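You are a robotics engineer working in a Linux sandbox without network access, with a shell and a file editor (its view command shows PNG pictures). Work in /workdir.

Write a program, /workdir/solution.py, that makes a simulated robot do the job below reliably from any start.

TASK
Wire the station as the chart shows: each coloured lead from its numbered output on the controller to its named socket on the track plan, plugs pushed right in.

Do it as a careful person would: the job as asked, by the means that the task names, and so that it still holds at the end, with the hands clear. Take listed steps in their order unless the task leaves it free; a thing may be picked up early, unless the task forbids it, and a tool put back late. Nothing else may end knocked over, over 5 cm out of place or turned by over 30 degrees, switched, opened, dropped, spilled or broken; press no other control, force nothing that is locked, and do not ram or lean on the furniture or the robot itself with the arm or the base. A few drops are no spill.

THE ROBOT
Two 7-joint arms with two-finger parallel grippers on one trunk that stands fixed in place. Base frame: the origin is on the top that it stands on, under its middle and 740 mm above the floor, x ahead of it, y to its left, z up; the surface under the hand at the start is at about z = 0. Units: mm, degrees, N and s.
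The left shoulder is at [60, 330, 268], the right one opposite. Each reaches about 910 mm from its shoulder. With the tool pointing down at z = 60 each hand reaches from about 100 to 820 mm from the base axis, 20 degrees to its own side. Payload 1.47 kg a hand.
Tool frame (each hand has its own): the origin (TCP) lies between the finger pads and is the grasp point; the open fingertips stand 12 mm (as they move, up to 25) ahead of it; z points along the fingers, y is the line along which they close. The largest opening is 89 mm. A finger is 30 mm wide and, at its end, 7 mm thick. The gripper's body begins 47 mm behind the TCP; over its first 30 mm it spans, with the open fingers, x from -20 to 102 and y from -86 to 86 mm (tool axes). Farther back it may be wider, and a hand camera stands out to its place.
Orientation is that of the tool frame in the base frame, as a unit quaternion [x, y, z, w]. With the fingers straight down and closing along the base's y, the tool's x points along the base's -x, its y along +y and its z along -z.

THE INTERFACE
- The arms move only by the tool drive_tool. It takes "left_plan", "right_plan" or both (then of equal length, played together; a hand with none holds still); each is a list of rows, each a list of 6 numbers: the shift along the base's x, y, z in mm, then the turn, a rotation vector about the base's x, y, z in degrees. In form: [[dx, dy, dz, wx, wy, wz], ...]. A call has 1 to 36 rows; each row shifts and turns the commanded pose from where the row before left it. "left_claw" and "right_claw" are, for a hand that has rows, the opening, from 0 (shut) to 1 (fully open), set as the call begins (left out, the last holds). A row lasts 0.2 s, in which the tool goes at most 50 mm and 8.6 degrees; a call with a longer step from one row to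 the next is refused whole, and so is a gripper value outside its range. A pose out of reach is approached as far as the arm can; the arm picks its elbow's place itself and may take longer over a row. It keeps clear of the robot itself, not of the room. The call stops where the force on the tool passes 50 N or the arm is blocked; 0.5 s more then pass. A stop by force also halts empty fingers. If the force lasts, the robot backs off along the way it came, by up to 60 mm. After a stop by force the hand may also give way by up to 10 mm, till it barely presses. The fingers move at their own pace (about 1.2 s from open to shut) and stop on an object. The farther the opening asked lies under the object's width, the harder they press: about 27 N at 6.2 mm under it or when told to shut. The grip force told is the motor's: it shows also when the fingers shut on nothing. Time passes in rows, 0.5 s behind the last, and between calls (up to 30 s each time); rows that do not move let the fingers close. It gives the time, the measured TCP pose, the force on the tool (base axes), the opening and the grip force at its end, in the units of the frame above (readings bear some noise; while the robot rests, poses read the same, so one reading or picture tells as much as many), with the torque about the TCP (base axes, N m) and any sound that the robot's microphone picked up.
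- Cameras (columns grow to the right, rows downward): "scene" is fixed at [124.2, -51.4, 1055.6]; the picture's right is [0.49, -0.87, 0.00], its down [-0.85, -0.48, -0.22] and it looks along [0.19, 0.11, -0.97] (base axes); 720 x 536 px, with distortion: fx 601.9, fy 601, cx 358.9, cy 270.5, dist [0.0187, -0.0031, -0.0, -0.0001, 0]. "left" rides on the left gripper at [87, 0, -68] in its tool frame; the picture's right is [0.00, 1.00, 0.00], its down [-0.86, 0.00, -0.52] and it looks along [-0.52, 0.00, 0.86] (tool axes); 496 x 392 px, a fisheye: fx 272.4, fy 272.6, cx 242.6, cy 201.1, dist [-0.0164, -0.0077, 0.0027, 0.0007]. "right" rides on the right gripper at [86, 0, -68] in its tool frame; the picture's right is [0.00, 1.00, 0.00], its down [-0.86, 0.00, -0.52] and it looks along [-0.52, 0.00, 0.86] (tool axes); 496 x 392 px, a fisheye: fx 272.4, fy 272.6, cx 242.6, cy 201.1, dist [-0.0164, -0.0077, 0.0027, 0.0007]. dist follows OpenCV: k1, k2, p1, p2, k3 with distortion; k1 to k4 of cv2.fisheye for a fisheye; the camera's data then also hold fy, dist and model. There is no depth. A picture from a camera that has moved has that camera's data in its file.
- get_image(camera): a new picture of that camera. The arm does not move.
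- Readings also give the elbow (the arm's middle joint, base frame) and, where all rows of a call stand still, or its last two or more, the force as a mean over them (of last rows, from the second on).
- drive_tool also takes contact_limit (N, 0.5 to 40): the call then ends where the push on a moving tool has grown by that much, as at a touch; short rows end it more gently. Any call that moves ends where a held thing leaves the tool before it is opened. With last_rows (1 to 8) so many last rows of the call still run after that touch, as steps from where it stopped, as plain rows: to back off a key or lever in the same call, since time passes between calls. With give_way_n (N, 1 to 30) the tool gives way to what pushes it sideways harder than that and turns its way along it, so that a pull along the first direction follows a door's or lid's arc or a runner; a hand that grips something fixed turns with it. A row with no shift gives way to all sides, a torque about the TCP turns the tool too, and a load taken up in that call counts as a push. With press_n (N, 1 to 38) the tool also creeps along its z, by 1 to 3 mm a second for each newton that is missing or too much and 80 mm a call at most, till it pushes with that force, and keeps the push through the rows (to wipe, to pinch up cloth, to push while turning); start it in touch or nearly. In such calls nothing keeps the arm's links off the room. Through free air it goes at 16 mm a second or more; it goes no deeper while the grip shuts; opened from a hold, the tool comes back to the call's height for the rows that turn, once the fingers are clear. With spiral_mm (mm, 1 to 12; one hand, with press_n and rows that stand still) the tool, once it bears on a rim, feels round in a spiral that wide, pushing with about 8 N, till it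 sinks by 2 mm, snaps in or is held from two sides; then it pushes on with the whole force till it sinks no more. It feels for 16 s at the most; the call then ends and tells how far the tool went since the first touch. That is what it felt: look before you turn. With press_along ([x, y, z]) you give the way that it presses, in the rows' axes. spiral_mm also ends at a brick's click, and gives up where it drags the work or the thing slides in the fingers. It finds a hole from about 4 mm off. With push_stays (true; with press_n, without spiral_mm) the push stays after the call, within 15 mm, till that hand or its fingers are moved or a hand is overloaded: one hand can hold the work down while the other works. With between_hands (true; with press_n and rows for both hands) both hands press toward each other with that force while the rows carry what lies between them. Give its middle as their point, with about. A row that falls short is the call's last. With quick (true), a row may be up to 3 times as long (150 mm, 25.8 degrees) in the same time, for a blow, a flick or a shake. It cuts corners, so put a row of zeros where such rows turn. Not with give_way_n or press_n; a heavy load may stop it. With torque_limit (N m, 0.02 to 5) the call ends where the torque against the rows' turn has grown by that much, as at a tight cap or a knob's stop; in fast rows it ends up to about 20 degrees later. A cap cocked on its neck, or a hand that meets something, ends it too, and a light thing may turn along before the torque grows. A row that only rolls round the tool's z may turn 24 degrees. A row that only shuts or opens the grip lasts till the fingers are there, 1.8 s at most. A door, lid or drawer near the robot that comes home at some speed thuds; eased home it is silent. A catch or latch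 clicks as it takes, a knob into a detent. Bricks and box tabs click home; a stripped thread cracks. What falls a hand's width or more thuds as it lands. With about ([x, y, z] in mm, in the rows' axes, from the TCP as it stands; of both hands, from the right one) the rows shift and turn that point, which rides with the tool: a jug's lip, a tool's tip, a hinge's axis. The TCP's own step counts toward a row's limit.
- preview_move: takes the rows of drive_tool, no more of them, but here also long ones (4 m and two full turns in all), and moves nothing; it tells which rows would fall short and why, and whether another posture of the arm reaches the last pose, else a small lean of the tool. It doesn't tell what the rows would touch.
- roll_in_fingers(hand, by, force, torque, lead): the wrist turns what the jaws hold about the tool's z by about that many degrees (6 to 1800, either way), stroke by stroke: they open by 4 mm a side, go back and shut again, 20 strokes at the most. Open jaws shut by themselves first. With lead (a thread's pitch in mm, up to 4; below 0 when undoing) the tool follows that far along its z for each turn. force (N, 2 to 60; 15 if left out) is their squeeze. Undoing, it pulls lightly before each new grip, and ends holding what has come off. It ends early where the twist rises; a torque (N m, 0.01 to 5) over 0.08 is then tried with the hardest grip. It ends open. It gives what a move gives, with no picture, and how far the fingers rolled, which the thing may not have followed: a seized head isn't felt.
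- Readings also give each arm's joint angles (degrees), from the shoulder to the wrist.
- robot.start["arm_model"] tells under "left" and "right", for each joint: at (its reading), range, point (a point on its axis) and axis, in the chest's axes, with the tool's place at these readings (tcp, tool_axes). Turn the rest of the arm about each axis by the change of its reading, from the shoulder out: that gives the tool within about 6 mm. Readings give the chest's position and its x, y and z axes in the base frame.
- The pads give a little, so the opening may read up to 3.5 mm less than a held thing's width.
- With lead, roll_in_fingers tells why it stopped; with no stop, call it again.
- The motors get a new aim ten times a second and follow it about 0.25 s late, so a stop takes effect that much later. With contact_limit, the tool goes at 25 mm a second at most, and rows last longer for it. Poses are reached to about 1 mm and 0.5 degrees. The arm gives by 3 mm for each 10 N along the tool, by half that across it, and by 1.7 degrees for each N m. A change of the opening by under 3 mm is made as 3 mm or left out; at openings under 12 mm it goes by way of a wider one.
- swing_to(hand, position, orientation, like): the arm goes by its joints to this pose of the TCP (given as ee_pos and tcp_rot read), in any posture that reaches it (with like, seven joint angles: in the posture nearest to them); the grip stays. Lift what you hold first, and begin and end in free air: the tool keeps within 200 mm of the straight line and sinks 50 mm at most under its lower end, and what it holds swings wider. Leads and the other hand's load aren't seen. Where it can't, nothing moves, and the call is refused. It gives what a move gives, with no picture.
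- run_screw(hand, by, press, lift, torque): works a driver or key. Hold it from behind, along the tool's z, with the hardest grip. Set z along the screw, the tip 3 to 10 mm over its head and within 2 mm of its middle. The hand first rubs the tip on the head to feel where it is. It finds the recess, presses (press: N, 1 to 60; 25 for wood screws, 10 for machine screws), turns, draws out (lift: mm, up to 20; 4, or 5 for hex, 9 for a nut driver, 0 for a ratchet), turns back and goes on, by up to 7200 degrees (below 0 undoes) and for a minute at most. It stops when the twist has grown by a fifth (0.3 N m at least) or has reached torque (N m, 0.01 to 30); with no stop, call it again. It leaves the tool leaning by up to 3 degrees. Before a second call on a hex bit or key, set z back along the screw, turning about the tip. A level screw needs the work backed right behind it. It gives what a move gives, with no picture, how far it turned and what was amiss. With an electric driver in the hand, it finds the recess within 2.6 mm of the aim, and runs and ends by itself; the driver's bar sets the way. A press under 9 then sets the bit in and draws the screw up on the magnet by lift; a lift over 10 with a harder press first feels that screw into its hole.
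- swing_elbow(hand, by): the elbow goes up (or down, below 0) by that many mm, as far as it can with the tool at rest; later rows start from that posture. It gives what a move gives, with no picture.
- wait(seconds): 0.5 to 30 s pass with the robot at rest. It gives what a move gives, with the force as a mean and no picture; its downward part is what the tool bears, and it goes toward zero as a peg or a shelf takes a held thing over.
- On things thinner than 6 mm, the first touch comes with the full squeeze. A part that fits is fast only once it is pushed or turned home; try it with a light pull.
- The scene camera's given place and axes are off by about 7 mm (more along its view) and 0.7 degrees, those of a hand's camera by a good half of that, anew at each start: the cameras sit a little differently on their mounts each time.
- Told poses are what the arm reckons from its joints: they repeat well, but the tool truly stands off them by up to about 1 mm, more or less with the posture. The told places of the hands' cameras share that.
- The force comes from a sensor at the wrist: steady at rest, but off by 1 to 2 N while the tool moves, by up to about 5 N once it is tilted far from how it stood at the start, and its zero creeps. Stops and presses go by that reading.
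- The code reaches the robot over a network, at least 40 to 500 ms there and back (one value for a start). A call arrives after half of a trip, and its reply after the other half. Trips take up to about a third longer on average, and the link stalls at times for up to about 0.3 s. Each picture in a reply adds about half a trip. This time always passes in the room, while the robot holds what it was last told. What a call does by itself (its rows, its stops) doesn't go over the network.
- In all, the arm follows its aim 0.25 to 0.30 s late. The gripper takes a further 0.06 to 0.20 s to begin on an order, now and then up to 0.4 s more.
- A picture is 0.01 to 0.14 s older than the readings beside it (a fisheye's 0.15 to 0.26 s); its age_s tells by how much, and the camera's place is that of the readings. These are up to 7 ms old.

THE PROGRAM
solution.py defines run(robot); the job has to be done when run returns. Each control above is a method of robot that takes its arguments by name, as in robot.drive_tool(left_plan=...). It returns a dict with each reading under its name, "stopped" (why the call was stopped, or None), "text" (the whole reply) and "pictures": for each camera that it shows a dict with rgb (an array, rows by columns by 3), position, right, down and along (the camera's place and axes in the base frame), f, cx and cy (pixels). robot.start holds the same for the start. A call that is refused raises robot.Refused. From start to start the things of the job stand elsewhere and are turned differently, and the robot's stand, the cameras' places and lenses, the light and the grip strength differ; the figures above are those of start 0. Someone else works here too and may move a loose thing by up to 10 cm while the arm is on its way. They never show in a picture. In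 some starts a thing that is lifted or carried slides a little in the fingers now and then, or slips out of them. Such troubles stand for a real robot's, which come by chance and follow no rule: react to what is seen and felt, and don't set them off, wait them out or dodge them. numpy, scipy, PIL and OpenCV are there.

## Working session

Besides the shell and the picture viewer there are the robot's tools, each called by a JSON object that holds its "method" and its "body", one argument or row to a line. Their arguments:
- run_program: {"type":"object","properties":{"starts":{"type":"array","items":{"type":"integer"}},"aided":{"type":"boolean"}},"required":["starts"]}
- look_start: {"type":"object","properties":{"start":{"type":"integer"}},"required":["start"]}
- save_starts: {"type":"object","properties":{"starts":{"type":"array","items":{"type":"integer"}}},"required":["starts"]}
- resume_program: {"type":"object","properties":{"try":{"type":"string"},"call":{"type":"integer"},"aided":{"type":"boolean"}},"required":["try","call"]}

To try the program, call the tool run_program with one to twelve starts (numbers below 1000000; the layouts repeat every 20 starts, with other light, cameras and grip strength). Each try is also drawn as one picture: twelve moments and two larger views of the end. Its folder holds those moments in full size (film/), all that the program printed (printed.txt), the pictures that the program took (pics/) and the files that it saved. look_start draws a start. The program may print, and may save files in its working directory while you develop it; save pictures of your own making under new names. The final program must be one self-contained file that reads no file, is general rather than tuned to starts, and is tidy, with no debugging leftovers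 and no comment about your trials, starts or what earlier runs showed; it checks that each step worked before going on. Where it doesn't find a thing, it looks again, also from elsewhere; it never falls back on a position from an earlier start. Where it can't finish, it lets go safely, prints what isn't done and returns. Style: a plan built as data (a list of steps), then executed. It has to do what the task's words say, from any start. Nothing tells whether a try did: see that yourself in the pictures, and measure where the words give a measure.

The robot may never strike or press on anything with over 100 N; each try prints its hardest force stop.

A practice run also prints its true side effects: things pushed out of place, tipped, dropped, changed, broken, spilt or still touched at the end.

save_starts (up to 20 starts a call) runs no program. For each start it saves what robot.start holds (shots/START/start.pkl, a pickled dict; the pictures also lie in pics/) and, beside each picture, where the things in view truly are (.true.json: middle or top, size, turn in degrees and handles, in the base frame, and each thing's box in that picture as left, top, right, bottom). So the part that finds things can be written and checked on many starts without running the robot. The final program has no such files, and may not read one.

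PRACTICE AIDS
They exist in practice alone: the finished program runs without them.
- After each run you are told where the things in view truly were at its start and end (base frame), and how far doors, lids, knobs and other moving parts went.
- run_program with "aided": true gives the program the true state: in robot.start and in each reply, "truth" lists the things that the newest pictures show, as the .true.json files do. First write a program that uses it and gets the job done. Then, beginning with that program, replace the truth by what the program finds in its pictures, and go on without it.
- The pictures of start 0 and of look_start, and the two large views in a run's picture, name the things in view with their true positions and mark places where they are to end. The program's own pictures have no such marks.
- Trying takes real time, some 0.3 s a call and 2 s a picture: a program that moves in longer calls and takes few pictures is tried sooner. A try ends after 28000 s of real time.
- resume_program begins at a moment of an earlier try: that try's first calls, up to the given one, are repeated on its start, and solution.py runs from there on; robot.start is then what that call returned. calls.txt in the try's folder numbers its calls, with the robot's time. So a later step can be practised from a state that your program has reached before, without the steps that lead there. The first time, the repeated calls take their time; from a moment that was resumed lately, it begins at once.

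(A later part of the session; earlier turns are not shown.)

View /tmp/a.png

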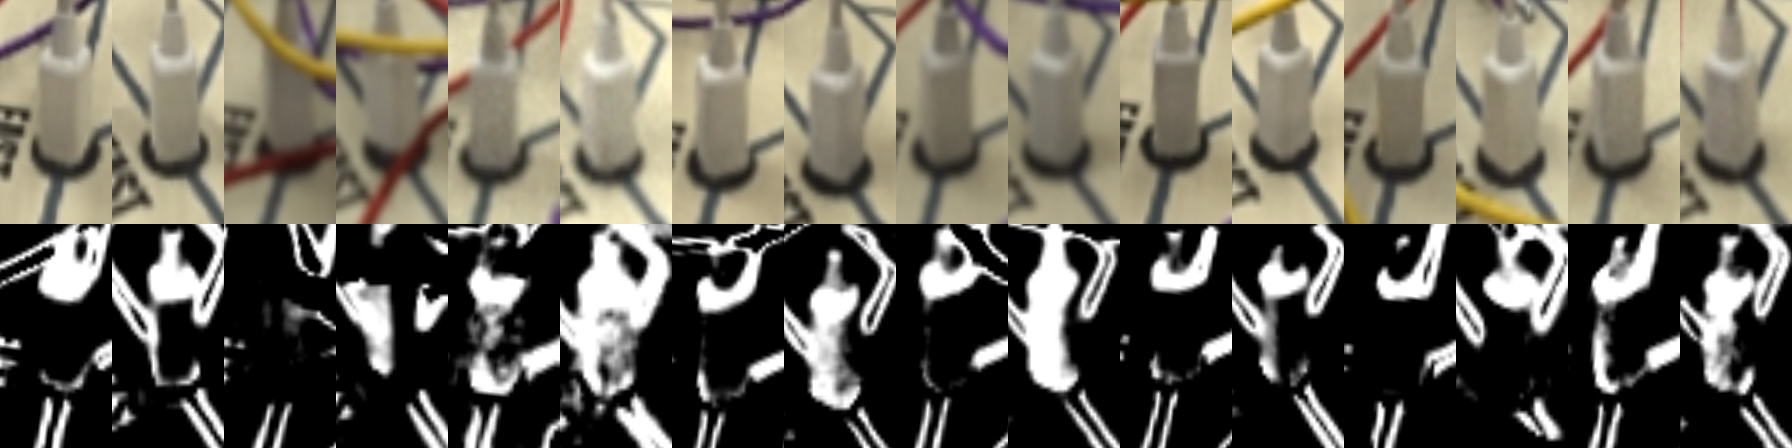

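```bash
cd /workdir; ls; ls dev dev/src; wc -l dev/src/*; cat dev/build.sh
```

```text
__pycache__
dev
pics
runs
shots
solution.py
start0
dev:
ba0.pkl
ba0.py
build.sh
cam.py
charts.pkl
dbg.py
dry.py
e1.py
e2.py
e3.py
ed.py
g1.py
g2.py
g3.py
g4.py
g5.py
inject.py
insp.py
kin.py
lib0.py
load.py
mk5.py
mont.py
sm.py
src
src_v1
src_v2
state.py
survey5.pkl
t1.py
t10.py
t11.py
t12.py
t13.py
t14.py
t15.py
t16.py
t17.py
t18.py
t19.py
t2.py
t20.py
t21.py
t22.py
t23.py
t24.py
t25.py
t26.py
t27.py
t28.py
t3.py
t4.py
t4x.py
t5.py
t6.py
t7.py
t8.py
t9.py
tr.sh
tr2.sh

dev/src:
10_base.py
20_plugs.py
22_chart.py
25_room.py
30_arm.py
35_route.py
50_job.py
  273 dev/src/10_base.py
  196 dev/src/20_plugs.py
   69 dev/src/22_chart.py
  157 dev/src/25_room.py
  149 dev/src/30_arm.py
  102 dev/src/35_route.py
  424 dev/src/50_job.py
 1370 total
#!/bin/bash
cd /workdir/dev; cat src/*.py $@ dbg.py > ../solution.py; python3 -m py_compile ../solution.py && wc -l ../solution.py
```

```bash
cd /workdir/dev; cat src/10_base.py src/20_plugs.py
```

```text
import copy
import itertools
from collections import Counter
from contextlib import contextmanager, suppress
from dataclasses import dataclass, replace
from functools import partial

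import cv2
import numpy as np
from scipy.optimize import least_squares, linear_sum_assignment
from scipy.spatial.transform import Rotation

SIDE = {"left": 1, "right": -1}
UP = np.array([0.0, 0.0, 1.0])

# The equipment, in mm. Station axes: origin at output 4, x toward the track plan, y to the left.
BOARD_TOP, PLAN_TOP, CONTROLLER_TOP = 12.0, 38.0, 48.0
OUTPUTS = {f"output {n}": (0, 42 * (4 - n), CONTROLLER_TOP) for n in range(1, 8)}
PLAN_SOCKETS = {name: (x, y, PLAN_TOP) for name, (x, y) in {
    "LAMPS": (177, 105), "WEST": (113, 85), "LOOP": (153, 5), "MAIN": (113, 0),
    "YARD": (181, -85), "EAST": (113, -85), "SIGNAL": (139, -135)}.items()}
SOCKETS = {**OUTPUTS, **PLAN_SOCKETS}
BOARD = (-50, -425, 0), (215, 425, BOARD_TOP)
CONTROLLER = (-35, -152, 0), (30, 152, CONTROLLER_TOP)
TRACK_PLAN = (75, -153, 0), (206, 153, PLAN_TOP)
HALF_BODY, HALF_WIDTH, PIN, SLEEVE = 13.0, 6.0, 10.0, 10.0

# The hand, in tool axes.
CAMERA, FINGERTIP, HALF_FINGER = np.array([87.0, 0, -68]), 25.0, 15.0
OPEN_TIPS = np.array([[15, -51.9, 10.1], [15, 51.9, 10.1]])


class Trouble(Exception):
    """A step did not work."""


# ---------------------------------------------------------------- geometry

def turn(axis, degrees):
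    """The rotation matrix, or an array of them, about the x, y or z axis."""
    cross = np.cross(np.eye(3), np.eye(3)["xyz".index(axis)])
    angle = np.radians(degrees)[..., None, None]
    return np.eye(3) + np.sin(angle) * cross + (1 - np.cos(angle)) * (cross @ cross)


def unit(vectors):
    return vectors / np.linalg.norm(vectors, axis=-1, keepdims=True)


def wrapped(degrees):
    return (degrees + 180) % 360 - 180


def ramp(values, low, high):
    return np.clip((values - low) / (high - low), 0, 1)


@dataclass
class Pose:
    """A place with axes, or an array of them."""
    at: np.ndarray
    axes: np.ndarray

    def __getitem__(self, index):
        return Pose(self.at[index], self.axes[index])

    @property
    def yaw(self):
        return np.degrees(np.arctan2(-self.axes[0, 1], self.axes[1, 1]))

    @property
    def stance(self):
        return np.r_[self.at, self.yaw, np.degrees(np.arctan2(self.axes[2, 0], -self.axes[2, 2]))]

    def to_base(self, points):
        origin = self.at if self.at.ndim == 1 else self.at[..., None, :]
        return np.asarray(points, float) @ self.axes.swapaxes(-1, -2) + origin

    def to_local(self, points):
        return (np.asarray(points, float) - self.at) @ self.axes

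    def within(self, frame):
        return Pose(frame.to_local(self.at), frame.axes.T @ self.axes)

    def step_to(self, other):
        """Shift and rotation vector (degrees) that lead to the other pose."""
        return np.r_[other.at - self.at, Rotation.from_matrix(other.axes @ self.axes.T).as_rotvec(degrees=True)]

    def stepped(self, step):
        return Pose(self.at + step[:3], Rotation.from_rotvec(step[3:], degrees=True).as_matrix() @ self.axes)


BASE = Pose(np.zeros(3), np.eye(3))


def tool_pose(stance):
    """A stance is x, y, z, yaw, lean: fingers down, camera toward the robot, then leant (camera up) and yawed."""
    stance = np.asarray(stance, float)
    return Pose(stance[..., :3], turn("z", stance[..., 3]) @ turn("y", 180 + stance[..., 4]))


def stance_with(own_point, at, yaw, lean):
    """The stance that puts a point of the tool at a place."""
    return np.r_[at - tool_pose([0, 0, 0, yaw, lean]).to_base(own_point), yaw, lean]


def raised(stance, by):
    return stance + np.multiply.outer(by, [0, 0, 1, 0, 0])


class View:
    """A picture of a hand's fisheye camera. `mount` corrects its told place and axes, `grey` its colours."""

    def __init__(self, picture, tool, opening, mount, grey=np.ones(3)):
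        self.picture, self.tool, self.opening, self.grey = picture, tool, opening, grey
        self.rgb = (picture["rgb"] / grey).astype(np.float32)
        told = np.array([picture["right"], picture["down"], picture["along"]], float).T
        self.camera = Pose(picture["position"] + told @ mount[:3],
                           told @ Rotation.from_rotvec(mount[3:], degrees=True).as_matrix())

    def remounted(self, mount):
        return View(self.picture, self.tool, self.opening, mount, self.grey)

    def within(self, frame):
        """The same view, with its poses in the axes of a frame."""
        view = copy.copy(self)
        view.camera, view.tool = self.camera.within(frame), self.tool.within(frame)
        return view

    def project(self, points):
        p, k = self.picture, self.picture["dist"]
        q = self.camera.to_local(points)
        off_axis = np.hypot(q[..., 0], q[..., 1]) + 1e-9
        angle = np.arctan2(off_axis, q[..., 2])
        scale = angle * np.polyval([k[3], k[2], k[1], k[0], 1], angle ** 2) / off_axis
        return np.stack([p["f"] * q[..., 0] * scale + p["cx"], p["fy"] * q[..., 1] * scale + p["cy"]], -1)

    def scale(self, point):
        """Pixels to the mm at a point."""
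        return self.picture["f"] / np.linalg.norm(point - self.camera.at)

    def sample(self, image, points, outside=0):
        """An image of this view, read where a grid of points shows."""
        pixels = self.project(points).astype(np.float32)
        return cv2.remap(image, pixels[..., 0], pixels[..., 1], cv2.INTER_LINEAR, borderValue=outside)

    def clear(self, things=()):
        """1 where the picture shows the room; 0 on the fingers, in the dark corners and on things (their corners)."""
        height, width = self.rgb.shape[:2]
        mask = np.zeros((height, width), np.uint8)
        cv2.circle(mask, (width // 2, height // 2), int(0.55 * width), 1, -1)
        mask[-14:] = 0
        gap, tip = self.opening / 2, FINGERTIP - 13 * (self.opening / 89) ** 3
        parts = (((gap - 1, gap + 9, tip + 2), (gap - 1, gap + 15, -20)), ((gap - 1, gap + 22, -12), (gap + 4, gap + 55, -50)))
        fingers = [self.tool.to_base([(x, side * y, z) for inner, outer, z in part for y in (inner, outer) for x in (-16, 17)])
                   for side in (-1, 1) for part in parts]
        for corners in (*fingers, *things):
            cv2.fillConvexPoly(mask, cv2.convexHull(self.project(corners).astype(np.int32)), 0)
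        return mask.astype(np.float32)


def box_corners(centre, half_width, half_height):
    return centre + np.array(list(itertools.product((-1, 1), repeat=3))) * [half_width, half_width, half_height]


def level_grid(centre, half_x, half_y, pitch):
    """A level grid of points round a centre, x along its rows and y along its columns."""
    xs, ys = (np.arange(-round(half / pitch), round(half / pitch) + 1) * pitch for half in (half_x, half_y))
    return np.stack(np.broadcast_arrays(xs[:, None], ys[None, :], 0.0), -1) + centre


def surface_height(points):
    """The height of what is under points (station axes)."""
    return np.max([high[2] * ((points[..., :2] > low[:2]) & (points[..., :2] < high[:2])).all(-1)
                   for low, high in (BOARD, CONTROLLER, TRACK_PLAN)], 0)


# ---------------------------------------------------------------- finding the station

def socket_likeness(view, grid, pitch, on_plan):
    """How much each grid point looks like a socket: a dark disc on the plan, a rimmed hole on the controller."""
    reach = 11.5 if on_plan else 6.5
    radius = np.linalg.norm(level_grid(np.zeros(3), reach, reach, pitch), axis=-1)
    rim, outside = (0.2, 1.0) if on_plan else (1.0, 0.4)
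    top = view.sample(view.rgb.mean(2), grid)
    scores = []
    for hole in (0.0, 0.9):  # the metal in a socket may catch the light
        pattern = np.select([radius < 2.7, radius < 4.0, radius < 8.3], [hole, rim, 0.1 if on_plan else outside], outside)
        pattern = cv2.GaussianBlur(pattern.astype(np.float32), (0, 0), 0.6 / pitch)
        scores.append(cv2.matchTemplate(top, pattern, cv2.TM_CCOEFF_NORMED))
    score = np.pad(np.maximum(*scores), radius.shape[0] // 2)
    return score * cv2.erode(view.sample(view.clear(), grid), np.ones(radius.shape, np.uint8))


def peaks(score, least, apart):
    """Row and column of each local maximum, the best first."""
    found = np.argwhere((score >= cv2.dilate(score, np.ones((apart, apart), np.uint8))) & (score > least))
    return found[np.argsort(-score[tuple(found.T)])]


def find_station(view):
    """The station's rough pose from the pattern of the plan's sockets, or None."""
    grid = level_grid(np.r_[view.camera.at[:2], PLAN_TOP], 320, 380, 1.0)
    discs = grid[tuple(peaks(socket_likeness(view, grid, 1.0, True), 0.6, 15)[:30].T)]
    pattern = np.array(list(PLAN_SOCKETS.values()), float)
    best, best_count = None, 4.5
    for (a, b), (p, q) in itertools.product(itertools.combinations(pattern, 2), itertools.permutations(discs, 2)):
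        span = np.linalg.norm(b - a)
        if span > 150 and abs(np.linalg.norm(q - p) - span) < 0.04 * span:
            axes = turn("z", np.degrees(np.arctan2((q - p)[1], (q - p)[0]) - np.arctan2((b - a)[1], (b - a)[0])))
            station = Pose((p + q - axes @ (a + b)) / 2, axes)
            misses = np.linalg.norm(station.to_base(pattern)[:, None] - discs, axis=2).min(1)
            count = np.clip(1 - (misses / 8) ** 2, 0, 1).sum()
            if count > best_count:
                best, best_count = station, count
    return best


def spot_socket(view, place, on_plan, within):
    """The middle of the socket that shows near a place, or None."""
    grid = level_grid(place, within + 12, within + 12, 0.25)
    score = socket_likeness(view, grid, 0.25, on_plan)
    score[np.linalg.norm(grid - place, axis=-1) > within] = 0
    best = np.unravel_index(score.argmax(), score.shape)
    return grid[best] if score[best] > 0.65 else None


def spot_fingertips(views):
    """The pixels of the outer corners of the two open fingertips, which stand dark against a changing ground."""
    shades = [np.minimum(shade, 0.75 * np.median(shade)) for shade in (view.rgb.mean(2) for view in views)]
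    round_tip = level_grid(np.zeros(3), 17, 17, 0.2)[..., [2, 0, 1]]
    pattern = cv2.GaussianBlur(np.float32(np.sign(level_grid(np.zeros(3), 5, 5, 0.2)[..., :2].max(-1))), (0, 0), 2)
    view, pixels = views[0], []
    for tip in OPEN_TIPS:
        grid = view.tool.to_base(tip + round_tip * np.sign(tip))
        score = sum(cv2.matchTemplate(view.sample(shade, grid), pattern, cv2.TM_CCOEFF_NORMED) for shade in shades)
        score = np.pad(score, len(pattern) // 2)
        pixels.append(view.project(grid[np.unravel_index(score.argmax(), score.shape)]))
    return np.array(pixels)


def calibrate(views, station):
    """Fit the camera's mount and the station's pose to the fingertips and the sockets in several views."""
    mount, tips = np.zeros(6), spot_fingertips(views)
    for within in (12, 3):
        sights = []
        for view in views:
            spotted = {name: spot_socket(view.remounted(mount), station.to_base(place), name in PLAN_SOCKETS, within)
                       for name, place in SOCKETS.items()}
            spotted = {name: view.remounted(mount).project(at) for name, at in spotted.items() if at is not None}
            if spotted:
                sights.append((view, [SOCKETS[name] for name in spotted], np.array(list(spotted.values()))))

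        def moved(values):
            return station.stepped(np.r_[values[6:9], 0, 0, values[9]])

        def misses(values):
            sways = values[10:].reshape(-1, 6) * np.repeat([0.5, 0.1], 3)  # each told pose is a little off
            pixels = [view.remounted(values[:6] + sway).project(moved(values).to_base(places)) - seen
                      for (view, places, seen), sway in zip(sights, sways)]
            pixels.append(views[0].remounted(values[:6]).project(views[0].tool.to_base(OPEN_TIPS)) - tips)
            return np.r_[np.vstack(pixels).ravel(), values[:3] / 8, values[3:6] / 2, moved(values).at[2], values[10:] * 0.3]

        if sum(len(places) for _, places, _ in sights) < 20:
            raise Trouble("too few sockets show")
        fit = least_squares(misses, np.r_[mount, np.zeros(4 + 6 * len(sights))], loss="soft_l1", f_scale=within / 6)
        mount, station = fit.x[:6], moved(fit.x)
    tip_misses = views[0].remounted(mount).project(views[0].tool.to_base(OPEN_TIPS)) - tips
    if np.percentile(np.abs(fit.fun), 80) > 0.8 or np.abs(tip_misses).max() > 1.5 or abs(station.at[2]) > 1.5:
        raise Trouble("the sockets do not match the station's drawing")
    return mount, station


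# ---------------------------------------------------------------- finding plugs

# Hue in degrees, and the saturations from which a pixel begins to count and fully counts.
TINTS = {"red": (3, 0.25, 0.50), "orange": (22, 0.56, 0.72), "yellow": (47, 0.40, 0.65), "green": (123, 0.15, 0.36),
         "blue": (221, 0.27, 0.46), "purple": (269, 0.16, 0.36)}
COLOURS = (*TINTS, "white")


@dataclass(eq=False)
class Plug:
    """The middle of a plug's body, its yaw (0 with the pin toward the robot) and how steeply the pin points down."""
    centre: np.ndarray
    yaw: float
    pitch: float = 0.0
    score: float = 0.0

    @property
    def frame(self):
        """x runs along the pin, y is level."""
        return tool_pose([*self.centre, self.yaw, -self.pitch])

    def along(self, distance):
        return self.centre + np.multiply.outer(distance, self.frame.axes[:, 0])

    def changed(self, by):
        """The plug after a change of x, y, z, yaw and pitch."""
        return Plug(self.centre + by[:3], self.yaw + by[3], self.pitch + by[4], self.score)

    def to_base(self, frame):
        return Plug(frame.to_base(self.centre), self.yaw + frame.yaw, self.pitch, self.score)


def board_grey(view, station):
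    """The colour of the grey board in a view."""
    spots = station.to_base(level_grid(np.array([85, 0, BOARD_TOP]), 120, 400, 5))
    bare = (np.abs(station.to_local(spots)[..., 1]) > 185) & (view.sample(view.clear(), spots) > 0.99)
    return np.median(view.sample(view.rgb, spots)[bare], 0) * view.grey if bare.sum() > 200 else view.grey


def colour_likeness(rgb, colour):
    """0 to 1 for each pixel of a picture whose grey board reads 1."""
    rgb = cv2.GaussianBlur(rgb, (0, 0), 0.7)
    hue, saturation, value = cv2.split(cv2.cvtColor(rgb, cv2.COLOR_RGB2HSV))
    if colour == "white":  # paler than the track plan; brighter, or else a little warmer, than glare and metal
        ground = np.clip(cv2.morphologyEx(value, cv2.MORPH_OPEN, np.ones((45, 45), np.uint8)), 0.35, 0.7)
        warmth = rgb @ np.float32([1, 1, -2]) / (value + 0.01) + 0.1 * ramp(value, 1.55, 1.9)
        return ramp(warmth, 0.02, 0.10) * ramp(saturation, 0.19, 0.155) * ramp(value / ground, 1.15, 1.5)
    wanted, low, high = TINTS[colour]
    spread = 9 if wanted < 60 else 20
    off = np.abs(wrapped(hue - wanted))
    return ramp(saturation, low, high) * ramp(off, 1.6 * spread, 0.8 * spread) * ramp(value, 0.12, 0.25)


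def visible(view, points):
    """Whether points (station axes) show in a view, hidden neither by the fingers nor by the two boxes."""
    sight = points[:, None] + unit(view.camera.at - points)[:, None] * np.arange(5, 80, 6)[:, None]
    return (view.sample(view.clear(), points[None])[0] > 0.9) & (sight[..., 2] > surface_height(sight)).all(1)


def thick_spots(view, likeness, near, reach):
    """Points on the lines of sight to whatever has a colour and is thicker than a cord."""
    grid = level_grid(np.r_[near[:2], 25], reach, reach, 1.5)
    thick = cv2.morphologyEx(view.sample(likeness, grid), cv2.MORPH_OPEN, cv2.getStructuringElement(cv2.MORPH_ELLIPSE, (5, 5)))
    spots = cv2.GaussianBlur(thick, (0, 0), 4) - cv2.GaussianBlur(thick, (0, 0), 10)
    return grid[tuple(peaks(spots, 0.1, 11)[:12].T)]


# Places along and beside a plug, with weights that add up to 1 where just the plug and its sleeve have the colour.
PROBES = np.array([(ahead, aside, weight / (len(aheads) * len(asides))) for aheads, asides, weight in (
    ((-10, -5, 0, 5, 10), (-4, 0, 4), 0.75), ((-17, -21, -25), (0,), 0.25), ((-12, -4, 4, 12), (-11, 11), -0.5),
    ((-22, 22), (-7, 7), -0.35), ((21, 25), (-2, 2), -0.25)) for ahead in aheads for aside in asides])


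def guess_plug(views, likenesses, view, spot):
    """The plug that best explains a spot of one view in all of them. One that lies flat is preferred."""
    heights = np.arange(6.0, 111, 2)
    centres = view.camera.at + np.outer((heights - view.camera.at[2]) / (spot - view.camera.at)[2], spot - view.camera.at)
    lifts = heights - surface_height(centres) - HALF_WIDTH
    possible = (lifts > -1) & visible(view, centres)
    if not possible.any():
        return Plug(spot, 0.0)
    centres, lifts = centres[possible], lifts[possible]
    pitches, yaws = (grid.ravel() for grid in np.meshgrid([-25, 0, 25, 50, 75], np.arange(0, 360, 15)))
    axes = tool_pose(np.c_[np.zeros((len(yaws), 3)), yaws, -pitches]).axes[..., 0]
    total, count = 0, 0
    for other, likeness in zip(views, likenesses):
        aside = unit(np.cross(axes, (centres - other.camera.at)[:, None]))
        points = centres[:, None, None] + PROBES[:, :1] * axes[:, None] + PROBES[:, 1:2] * aside[:, :, None]
        scores = other.sample(likeness, points.reshape(-1, len(PROBES), 3)) @ PROBES[:, 2]
        shows = visible(other, centres)[:, None]
        total, count = total + shows * scores.reshape(len(centres), -1), count + shows
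    scores = total / count - 0.05 * (lifts[:, None] > 1) - 0.05 * (pitches != 0) - 0.1 * (count < len(views))
    height, direction = np.unravel_index(scores.argmax(), scores.shape)
    return Plug(centres[height], yaws[direction], pitches[direction], scores.max())


def pixels_round(view, ends, radius):
    """Column and row of the clear pixels that show what lies within a radius of the line between two points."""
    mask = np.zeros(view.rgb.shape[:2], np.uint8)
    cv2.line(mask, *view.project(ends).round().astype(int).tolist(), 1, int(2 * radius * view.scale(ends.mean(0))))
    return np.argwhere(mask * view.clear())[:, ::-1]


def drawn(view, plug, pixels, blur):
    """How much of each pixel the coloured part of a plug covers, with blurred edges."""
    depth = np.full(len(pixels), -np.inf)
    for rings in (((HALF_BODY - 0.3, 5.7), (0.3 - HALF_BODY, 5.7)), ((-HALF_BODY, 3.4), (-HALF_BODY - SLEEVE - 6, 1.4))):
        corners = [(ahead, y, z) for ahead, half in rings for y in (-half, half) for z in (-half, half)]
        corners = view.project(plug.frame.to_base(corners))
        hull = corners[cv2.convexHull(corners.astype(np.float32), returnPoints=False)[:, 0]]
        edges = np.roll(hull, -1, 0) - hull
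        inward = np.c_[-edges[:, 1], edges[:, 0]] / np.linalg.norm(edges, axis=1)[:, None]
        depth = np.maximum(depth, (pixels @ inward.T - (hull * inward).sum(1)).min(1))
    return 0.5 + 0.5 * np.tanh(depth / (2 * blur))


def overlap(expected, seen):
    return np.minimum(expected, seen).sum() / (np.maximum(expected, seen).sum() + 20)


def fit_plug(views, colour, guess, freedom):
    """Fit a plug's outline to views. `freedom` lists the changes by which it may well differ from the guess."""
    def moved(amounts):
        return guess.changed(amounts @ freedom)

    amounts = np.zeros(len(freedom))
    likenesses = [colour_likeness(view.rgb, colour) for view in views]
    for margin, blur in ((9, 2.0), (3.5, 0.0)):
        plug, patches = moved(amounts), []
        for view, likeness in zip(views, likenesses):
            scale = view.scale(plug.centre)
            pixels = pixels_round(view, plug.along([HALF_BODY - 4, -HALF_BODY]), HALF_WIDTH + 1 + margin)
            seen = cv2.GaussianBlur(likeness, (0, 0), blur * scale + 0.3)[pixels[:, 1], pixels[:, 0]]
            patches.append((view, pixels, seen, scale))

        def misses(values):
            return np.concatenate([(drawn(view, moved(values), pixels, 0.5 + 0.6 * blur * scale) - seen) / scale
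                                   for view, pixels, seen, scale in patches] + [values])

        amounts = least_squares(lambda values: misses(values - 1), amounts + 1, diff_step=0.01, max_nfev=25).x - 1
    plug = moved(amounts)
    return replace(plug, score=min(overlap(drawn(view, plug, pixels, 0.5), seen) for view, pixels, seen, _ in patches))


SLIDING, TUMBLING = np.diag([15.0, 15, 8, 30, 20])[[0, 1, 3]], np.diag([15.0, 15, 8, 30, 20])


def settled(plug):
    """A fitted plug, corrected by what the surface or the socket that bears it allows."""
    for socket in SOCKETS.values():
        if plug.pitch > 65 and np.linalg.norm(plug.centre[:2] - socket[:2]) < 5:
            return replace(plug, centre=np.r_[socket[:2], plug.centre[2]], pitch=90.0)
    flat = surface_height(plug.centre) + HALF_WIDTH
    pitch = max(plug.pitch, -np.degrees(np.arcsin(ramp(plug.centre[2] - flat, 0, HALF_BODY))))
    pitch -= np.clip(pitch, -1.5, 1.5)
    height = flat + HALF_BODY * abs(np.sin(np.radians(pitch)))
    if abs(plug.pitch) > 20 or plug.centre[2] > height + 2.5:
        return plug
    return replace(plug, centre=np.r_[plug.centre[:2], height], pitch=pitch)


def find_plugs(views, colour, near, reach, count, known):
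    """The likeliest loose plugs of a colour round a point. `known` lists the corners of things to be overlooked."""
    likenesses = [colour_likeness(view.rgb, colour) * view.clear(known) for view in views]
    guesses = [guess_plug(views, likenesses, view, spot)
               for view, likeness in zip(views, likenesses) for spot in thick_spots(view, likeness, near, reach)]
    found, taken = [], []
    for guess in sorted(guesses, key=lambda guess: -guess.score):
        if len(found) == count or guess.score < 0.45:
            break
        showing = [view for view in views if visible(view, guess.centre[None])[0]]
        if all(np.linalg.norm(guess.centre - place) > 14 for place in taken):
            plug = fit_plug(showing, colour, guess, TUMBLING if len(showing) > 1 else SLIDING)
            note("  plug?", colour, len(showing), plug.centre.round(1), "yaw %.1f pitch %.1f  %.2f %.2f" % (plug.yaw, plug.pitch, guess.score, plug.score))
            taken.append(guess.centre)
            if plug.score > 0.55:
                found.append(replace(settled(plug), score=(plug.score + guess.score) / 2))
    return found


def seated_plug(socket, yaw=0.0):
    return Plug(np.array(SOCKETS[socket]) + HALF_BODY * UP, yaw, 90.0)


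def standing_height(view, colour, plug):
    """How far over its seat a plug shows in a low view, and how well its outline fits there (0 to 1)."""
    toward = view.camera.at - plug.centre
    if unit(toward)[2] > 0.8 or np.linalg.norm(toward) > 330 or not visible(view, plug.centre[None])[0]:
        return 0.0, 0.0
    pixels = pixels_round(view, plug.along([HALF_BODY - 2, -HALF_BODY - 6]), 11)
    seen = colour_likeness(view.rgb, colour)[pixels[:, 1], pixels[:, 0]]
    shifts = [height * UP + aside * unit(np.cross(UP, toward)) for height in np.arange(-3, 11, 0.5) for aside in (-1, 0, 1)]
    fits = [overlap(drawn(view, plug.changed(np.r_[shift, 0, 0]), pixels, 0.5), seen) for shift in shifts]
    return shifts[np.argmax(fits)][2], max(fits)
```

```bash
cd /workdir/dev; cat src/22_chart.py src/25_room.py src/30_arm.py
```

```text
# ---------------------------------------------------------------- reading the chart

def chart_frame(station):
    """About where the chart leans behind the station: z runs up its face."""
    return Pose(station.to_base([250, 0, 90]), station.axes @ turn("y", 30))


def bar_ends(likeness):
    """The left and right end of the long coloured bar in a picture of the chart, or None."""
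    _, labels, stats, _ = cv2.connectedComponentsWithStats(np.uint8(likeness > 0.5))
    for label, (left, _, width, height, area) in enumerate(stats):
        if 140 < width < 240 and height < 35 and area > 4 * width:
            rows, columns = np.nonzero(labels == label)
            line = np.polyfit(columns, rows, 1)
            return [(column, np.polyval(line, column)) for column in (left, left + width - 1)]
    return None


def cut_out(ink):
    left, top, width, height = cv2.boundingRect(np.uint8(ink > 0.5))
    if min(width, height) < 4:
        raise Trouble("a word of the chart does not show")
    return ink[top:top + height, left:left + width]


def lettered(word):
    """A word in narrow, bold capitals."""
    letters = []
    for letter in word:
        drawn = cut_out(np.float32(cv2.putText(np.zeros((80, 80), np.uint8), letter, (10, 60), 0, 2, 1, 10)))
        letters.append(np.pad(cv2.resize(drawn, ({"I": 9, "M": 33, "W": 33}.get(letter, 20), 48)), ((0, 0), (1, 2))))
    return cut_out(np.hstack(letters))


def word_likeness(word, other):
    """Up to 1 for two words of the same shape and proportions."""
    shapes = [cv2.resize(ink, (60, 20), interpolation=cv2.INTER_AREA) for ink in (word, other)]
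    shapes = [(cv2.GaussianBlur(shape, (0, 0), 1.5) - cv2.GaussianBlur(shape, (0, 0), 5)).ravel() for shape in shapes]
    return np.corrcoef(shapes)[0, 1] - abs(np.log(word.shape[1] * other.shape[0] / (word.shape[0] * other.shape[1])))


def read_chart(view, station):
    """For each colour, its output and its socket on the plan."""
    grid = level_grid(np.array([-150, 0, 0]), 190, 300, 1.0)[..., [2, 1, 0]] * -1
    flat = view.sample(view.rgb, chart_frame(station).to_base(grid))
    bars = {colour: bar_ends(colour_likeness(flat, colour)) for colour in TINTS}
    if None in bars.values():
        raise Trouble("not all bars of the chart show")
    ends = np.array(list(bars.values()))
    heights = ends[..., 1].mean(1)
    rows = np.round((heights - heights.min()) / np.median(np.diff(np.sort(heights)))).astype(int)
    readings = []
    for numbers in (rows + first for first in (1, 2) if rows.max() + first <= len(OUTPUTS)):
        straight = np.array([[(0, 60 * number), (380, 60 * number)] for number in numbers], float)
        chart = cv2.warpPerspective(flat.mean(2), cv2.findHomography(ends.reshape(-1, 2), straight.reshape(-1, 2))[0], (560, 460))
        patches = [chart[60 * row + 22:60 * row + 72, 395:545] for row in range(len(OUTPUTS))]
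        words = [cut_out(np.float32(ramp(patch, np.percentile(patch, 80), patch.min()))) for patch in patches]
        likenesses = np.array([[word_likeness(word, lettered(name)) for name in PLAN_SOCKETS] for word in words])
        lines, names = linear_sum_assignment(-likenesses)
        colours = dict(zip(numbers, bars))
        readings.append((likenesses[lines, names].min(), {
            colours.get(line + 1, "white"): (f"output {line + 1}", list(PLAN_SOCKETS)[name]) for line, name in zip(lines, names)}))
        note("chart", likenesses[lines, names].round(2), (likenesses[lines, names] - np.sort(likenesses, 1)[:, -2]).round(2))
    sureness, wiring = max(readings, key=lambda reading: reading[0], default=(0, {}))
    if sureness < 0.1 or len(wiring) < len(COLOURS):
        raise Trouble("the chart cannot be read")
    return wiring


# ---------------------------------------------------------------- kinematics and clearance

class Chain:
    """An arm's kinematics, for arrays of postures."""

    def __init__(self, start, hand):
        model = start["arm_model"][hand]
        chest = Pose(np.array(start["chest position"]), np.array(start["chest axes"]).T)
        self.zero = np.array(model["at"])
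        self.low, self.high = np.array(model["range"]).T
        self.points = chest.to_base(model["point"])
        self.spins = np.array([unit(chest.axes @ axis) for axis in model["axis"]])
        self.crosses = np.array([np.cross(np.eye(3), axis) for axis in self.spins])
        self.tool = Pose(chest.to_base(model["tcp"]), chest.axes @ np.array(model["tool_axes"]).T)

    def forward(self, joints):
        """The tool's pose, and a point and the direction of each joint's axis."""
        angles = np.radians(joints - self.zero)[..., None, None]
        turns = np.eye(3) + np.sin(angles) * self.crosses + (1 - np.cos(angles)) * (self.crosses @ self.crosses)
        axes, shift, points, spins = np.zeros(joints.shape[:-1] + (3, 3)) + np.eye(3), 0, [], []
        for index, (point, spin) in enumerate(zip(self.points, self.spins)):
            points.append(axes @ point + shift)
            spins.append(axes @ spin)
            axes = axes @ turns[..., index, :, :]
            shift = points[-1] - axes @ point
        return Pose(axes @ self.tool.at + shift, axes @ self.tool.axes), np.stack(points, -2), np.stack(spins, -2)

    def rates(self, joints):
        """The tool's pose, and for each joint how fast it shifts (in 300 mm) and turns the tool."""
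        tool, points, spins = self.forward(joints)
        return tool, np.concatenate([np.cross(spins, tool.at[..., None, :] - points) / 300, spins], -1)

    def solve(self, joints, goal, rounds):
        """The joints that reach a pose by the least motion, as the arm itself picks them, and whether they do."""
        for _ in range(rounds):
            tool, rates = self.rates(joints)
            twist = np.cross(tool.axes, goal.axes, axis=-2).sum(-1) / 2
            error = np.concatenate([(goal.at - tool.at) / 300, twist], -1)
            change = rates @ np.linalg.solve(rates.swapaxes(-1, -2) @ rates + 1e-3 * np.eye(6), error[..., None])
            joints = np.clip(joints + np.clip(np.degrees(change[..., 0]), -25, 25), self.low, self.high)
        return joints, (np.linalg.norm(error, axis=-1) < 0.02) & ((tool.axes * goal.axes).sum((-1, -2)) > 2)

    def follow(self, joints, stances):
        """The postures along a path of stances (its steps on the first axis), and whether all are reached."""
        postures, reached = [], True
        for stance in stances:
            joints, fine = self.solve(joints, tool_pose(stance), 3)
            postures.append(joints)
            reached = reached & fine
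        return np.array(postures), reached

    def swayed(self, joints):
        """Postures with the elbow a little to one side, then to the other, as the arm may come to stand."""
        sway = 11 * np.linalg.svd(self.rates(joints)[1])[0][..., -1]
        return np.vstack([joints + sway, joints - sway])

    def strain(self, joints):
        """0 in an easy posture, 1 at a joint's limit or where the arm can hardly move some way."""
        rates = self.rates(joints)[1]
        agility = np.sqrt(np.abs(np.linalg.det(rates.swapaxes(-1, -2) @ rates)))
        slack = np.minimum(joints - self.low, self.high - joints).min(-1)
        return np.maximum(ramp(slack, 22, 3), ramp(agility, 0.6, 0.1))

    def links(self, joints):
        """The tool's pose, and the middles of the balls (of LINK_RADII) that cover the arm's links."""
        tool, points, spins = self.forward(joints)
        shoulder, upper, elbow, wrist, flange = (points[..., index, :] for index in (1, 2, 3, 4, 6))
        bend = wrist + ((elbow - wrist) * spins[..., 4, :]).sum(-1, keepdims=True) * spins[..., 4, :]
        balls = [shoulder + (upper - shoulder) * share for share in (0.3, 0.65)] + [elbow]
        balls += [bend + (wrist - bend) * share for share in (0.1, 0.33, 0.56, 0.78, 1)]
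        balls += [flange - tool.axes[..., 2] * back for back in (97, 50, 5)]
        return tool, np.stack(balls, -2)


LINK_RADII = np.array([60, 60, 75, 55, 50, 50, 55, 60, 46, 44, 42])


def hand_balls(opening):
    """Rows of x, y, z (tool axes), radius and wanted room, for balls that cover the hand."""
    gap, balls = opening / 2, []
    for side in (-1, 1):
        balls += [(x, side * (gap + 3.5), FINGERTIP - 3.5, 3, 2) for x in (-11.5, 0, 11.5)]
        balls += [(x, side * (gap + 11), z, 3, 3) for x in (-12.5, 12.5) for z in (9, -4, -17)]
        balls += [(0, side * (gap + 7), z, 7, 3) for z in (4, -12)]
        balls += [(0, side * (gap + y), z, 13, 6) for y, z in ((18, -32), (38, -52), (38, -70))]
        balls += [(0, side * y, z, radius, 8) for y, z, radius in ((12, -67, 22), (27, -90, 28), (16, -122, 37))]
        balls += [(x, side * 9, z, 9, 10) for x, z in ((95, -68), (107, -83), (79, -74))]
    return np.array(balls + [(88, 0, -92, 14, 10), (62, 0, -106, 12, 10)], float)


def block(frame, low, high, rounding=0.0):
    """An obstacle as one row: middle, axes, half sizes and rounding."""
    low, high = np.array(low, float), np.array(high, float)
    return np.r_[frame.to_base((low + high) / 2), frame.axes.ravel(), (high - low) / 2, rounding]


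def furniture(station):
    """What stands round the arms: table, equipment, chart, walls, the clutter at both ends, and the camera's mast."""
    boom = Pose(np.array([0.0, 0, 110]), turn("y", -15))
    return [block(station, low, high) for low, high in (
        ((-900, -900, -99), (900, 900, 0)), BOARD, CONTROLLER, TRACK_PLAN, ((248, -295, 0), (420, 295, 90)),
        ((420, -900, 0), (500, 900, 900)), ((225, -900, 635), (420, 900, 900)), ((-900, -900, 0), (900, -715, 900)),
        ((-200, -780, 0), (300, -470, 120)), ((-200, 445, 0), (300, 900, 35)))] + [
        block(chart_frame(station), (0, -255, 0), (30, 255, 300)), block(boom, (-35, -35, 0), (35, 35, 650)),
        block(BASE, (-50, -50, 0), (50, 50, 70)), block(BASE, (0, -35, 0), (88, 35, 125))]


def plug_block(plug):
    sleeve = SLEEVE * (plug.pitch > 70)
    return block(plug.frame, (-HALF_BODY - sleeve, -HALF_WIDTH, -HALF_WIDTH), (HALF_BODY, HALF_WIDTH, HALF_WIDTH))


def cord_block(plug):
    """Where the cord of a seated plug rises."""
    return block(plug.frame, (-HALF_BODY - 65, 0, 0), (0, 0, 0))


def distances(points, blocks):
    """How far each point lies from the nearest block."""
    points, nearest = points.astype(np.float32), np.inf
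    for row in np.array(blocks, np.float32):
        outside = np.maximum(np.abs((points - row[:3]) @ row[3:12].reshape(3, 3)) - row[12:15], 0)
        nearest = np.minimum(nearest, np.sqrt(np.einsum("...i,...i", outside, outside)) - row[15])
    return nearest


def hand_crowding(tool, opening, blocks):
    """0 where the hand has room to spare, 1 or more where it touches a block."""
    balls = hand_balls(opening)
    room = distances(tool.to_base(balls[:, :3]), blocks) - balls[:, 3]
    return np.maximum(1 - room / balls[:, 4], 0).max(-1)


def cord_nearness(tool, cords):
    """About how many of some cords the shut hand may catch on."""
    balls = hand_balls(2 * HALF_WIDTH)
    centres = tool.to_base(balls[:, :3])
    return sum(ramp((distances(centres, [cord]) - balls[:, 3]).min(-1), 25, -10) for cord in cords)


def arm_crowding(chain, joints, blocks):
    """The same for the links, also among themselves."""
    tool, links = chain.links(joints)
    room = (distances(links, blocks) - LINK_RADII).min(-1)
    ends = np.concatenate([links[..., 6:, :], tool.to_base([(0, 0, -85), (0, 0, -15), (90, 0, -78)])], -2)
    column = chain.points[0] - np.outer([0, 80, 160, 230], UP)
    trunk = np.concatenate([links[..., :2, :], np.broadcast_to(column, joints.shape[:-1] + (4, 3))], -2)
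    apart = np.linalg.norm(ends[..., None, :] - trunk[..., None, :, :], axis=-1).min(-1)
    own_room = (apart - 65 - np.r_[LINK_RADII[6:], 55, 35, 28]).min(-1)
    return np.maximum(1 - np.minimum(room, own_room) / 30, 0)


def penalty(*levels):
    """A cost that grows with each level and bars any that reaches 1."""
    return sum(np.where(level < 1, level ** 2, np.inf) for level in levels)


# ---------------------------------------------------------------- the arms

PARKED = np.array([50.0, -40, -55, 120, -30, 95, -130])  # the wide side of the shoulder is turned from the board
FELL_SHORT = "the arm fell short"
SEEDS = np.random.default_rng(0).uniform([-50, -60, -70, 70, -120, 20, -170], [110, 30, 70, 160, 120, 130, 170], (90, 7))


def rows_between(start, goal, speed):
    """Equal rows from one pose to another; speed 1 is nearly the most that a row allows."""
    step = start.step_to(goal)
    count = int(np.ceil(max(np.linalg.norm(step[:3]) / 46, np.linalg.norm(step[3:]) / 8.2, 1e-6) / speed))
    return [step / count] * count


class Arm:
    """One arm with its hand and camera. `aim` is the commanded pose, `pose` the measured one."""

    def __init__(self, robot, hand):
        self.robot, self.hand, self.side = robot, hand, SIDE[hand]
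        self.chain = Chain(robot.start, hand)
        self.mount, self.grey = np.zeros(6), np.full(3, 100.0)
        self.station = Pose(np.array([180.0, 30, 0]), np.eye(3))  # the nearest it can stand, until it has been seen
        self.snapped = False
        self.read(robot.start)
        self.aim = self.pose

    def read(self, reply):
        self.pose = Pose(np.array(reply[f"{self.hand}_ee_pos"], float),
                         Rotation.from_quat(reply[f"{self.hand}_tcp_rot"]).as_matrix())
        self.joints = np.array(reply[f"{self.hand}_joint angles"], float)
        self.force = np.array(reply[f"{self.hand}_contact_force"], float)
        self.opening = reply[f"{self.hand}_opening"]
        self.stopped = reply["stopped"] or (FELL_SHORT if "out of reach" in reply["text"] else None)
        self.snapped |= "snap" in reply["text"].partition("heard:")[2].split("\n")[0]

    def call(self, control, **arguments):
        try:
            self.read(control(**arguments))
        except self.robot.Refused as refusal:
            raise Trouble(f"the {self.hand} arm refuses a move: {refusal}") from None

    @property
    def holds_plug(self):
        return 10 < self.opening < 13.5

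    def drive(self, rows, opening=None, **options):
        """Play rows; returns why they were not played to the end, or None."""
        if opening is not None:
            options[f"{self.hand}_claw"] = min(opening / 89, 1.0)
        for first in range(0, len(rows), 36):
            part = rows[first:first + 36]
            self.call(self.robot.drive_tool, **{f"{self.hand}_plan": np.array(part).tolist()}, **options)
            for row in part:
                self.aim = self.aim.stepped(row)
            if self.stopped or np.linalg.norm(self.aim.at - self.pose.at) > 8:
                self.aim = self.pose
                return self.stopped or FELL_SHORT
        return None

    def shift(self, by, speed, **options):
        return self.drive(rows_between(self.aim, Pose(self.aim.at + by, self.aim.axes), speed), **options)

    def move(self, *stances, speed=1.0, **options):
        goals = [tool_pose(stance) for stance in stances]
        legs = zip([self.aim] + goals, goals)
        return self.drive([row for start, goal in legs for row in rows_between(start, goal, speed)], **options)

    def can_pass(self, stances):
        """Whether the robot's own checks let the tool go through some stances."""
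        goals = [tool_pose(stance) for stance in stances]
        rows = [start.step_to(goal).tolist() for start, goal in zip([self.aim] + goals, goals)]
        with suppress(self.robot.Refused):
            return f"{self.hand} hand would fall short" not in self.robot.preview_move(**{f"{self.hand}_plan": rows})
        return False

    def settle(self, stance):
        """Take up what the tool still lacks of a stance."""
        lack = stance[:3] - self.pose.at
        if np.linalg.norm(lack) > 0.6:
            self.drive([np.r_[np.clip(lack, -3, 3), 0, 0, 0], np.zeros(6)])

    def grip(self, opening):
        self.drive([np.zeros(6)], opening)

    def swing(self, joints):
        goal = self.chain.forward(joints)[0]
        self.call(self.robot.swing_to, hand=self.hand, position=goal.at.tolist(), like=joints.tolist(),
                  orientation=Rotation.from_matrix(goal.axes).as_quat().tolist())
        self.aim = self.pose if self.stopped else goal

    def look(self):
        self.call(self.robot.wait, seconds=0.5)  # pictures lag behind the readings
        picture = self.robot.get_image(camera=self.hand)["pictures"][self.hand]
        return View(picture, self.pose, self.opening, self.mount, self.grey)

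    def blocks(self, joints):
        """This arm in a posture, as obstacles for the other one."""
        tool, links = self.chain.links(joints)
        housing = self.chain.points[1] - self.side * 75 * self.chain.forward(joints)[2][1]
        balls = [*zip(links, LINK_RADII), (housing, 65), (tool.to_base([20, 0, -60]), 100)]
        foot = self.chain.points[0] * [1, 1, 0]
        return [block(BASE, at, at, radius + 25) for at, radius in balls] + [block(BASE, foot, self.chain.points[0], 95)]

    def posture_cost(self, joints, blocks):
        return penalty(arm_crowding(self.chain, joints, blocks), self.chain.strain(joints))

    def postures(self, stance, blocks, count):
        """Different postures that reach a stance, the roomiest first, and their costs."""
        joints, reached = self.chain.solve(np.vstack([self.joints, SEEDS]), tool_pose(stance), 25)
        joints = joints[reached]
        costs = self.posture_cost(joints, blocks) + (np.abs(joints - self.joints) / 500).sum(-1) ** 2 / 3
        chosen = []
        for index in np.argsort(costs):
            if np.isfinite(costs[index]) and all(np.abs(joints[index] - joints[other]).max() > 18 for other in chosen):
                chosen.append(index)
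        return joints[chosen[:count]], costs[chosen[:count]]

    def way_to(self, goal, blocks):
        """Postures between which the joints can move evenly to a goal without touching anything, or None."""
        def crowding(joints):
            hand = hand_crowding(self.chain.forward(joints)[0], self.opening, blocks)
            return np.maximum(hand, arm_crowding(self.chain, joints, blocks))

        first, last = np.maximum(crowding(np.array([self.joints, goal])) + 0.05, 0.7)
        allowed = np.maximum(np.linspace(first, min(first, 1) - first + 0.5, 24), max(min(first, 1), last))[:, None]
        middle = (self.joints + goal) / 2
        for count, spread in ((1, 0), (60, 15), (200, 35), (400, 60)):
            vias = middle + np.random.default_rng(spread).normal(0, spread, (count, 7))
            vias = np.clip(vias, self.chain.low + 8, self.chain.high - 8)
            path = np.concatenate([np.linspace(self.joints, vias, 12), np.linspace(vias, goal, 12)])
            length = np.linalg.norm(np.diff(self.chain.links(path)[1], axis=0), axis=-1).sum(0).max(-1)
            costs = np.where((crowding(path) <= allowed).all(0), length, np.inf)
            if np.isfinite(costs.min()):
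                return [vias[costs.argmin()], goal] if spread else [goal]
        return None

    def travel(self, goal, blocks):
        """Bring the empty hand to a posture."""
        way = self.way_to(goal, blocks)
        if way is None:
            raise Trouble(f"the {self.hand} arm finds no free way")
        for via in way:
            pieces = int(np.ceil((np.abs(via - self.joints) / [50, 50, 50, 50, 70, 70, 120]).max()))
            for joints in np.linspace(self.joints, via, pieces + 1)[1:]:
                self.swing(joints)
                if self.stopped:
                    raise Trouble(f"the {self.hand} arm was stopped on its way")
```

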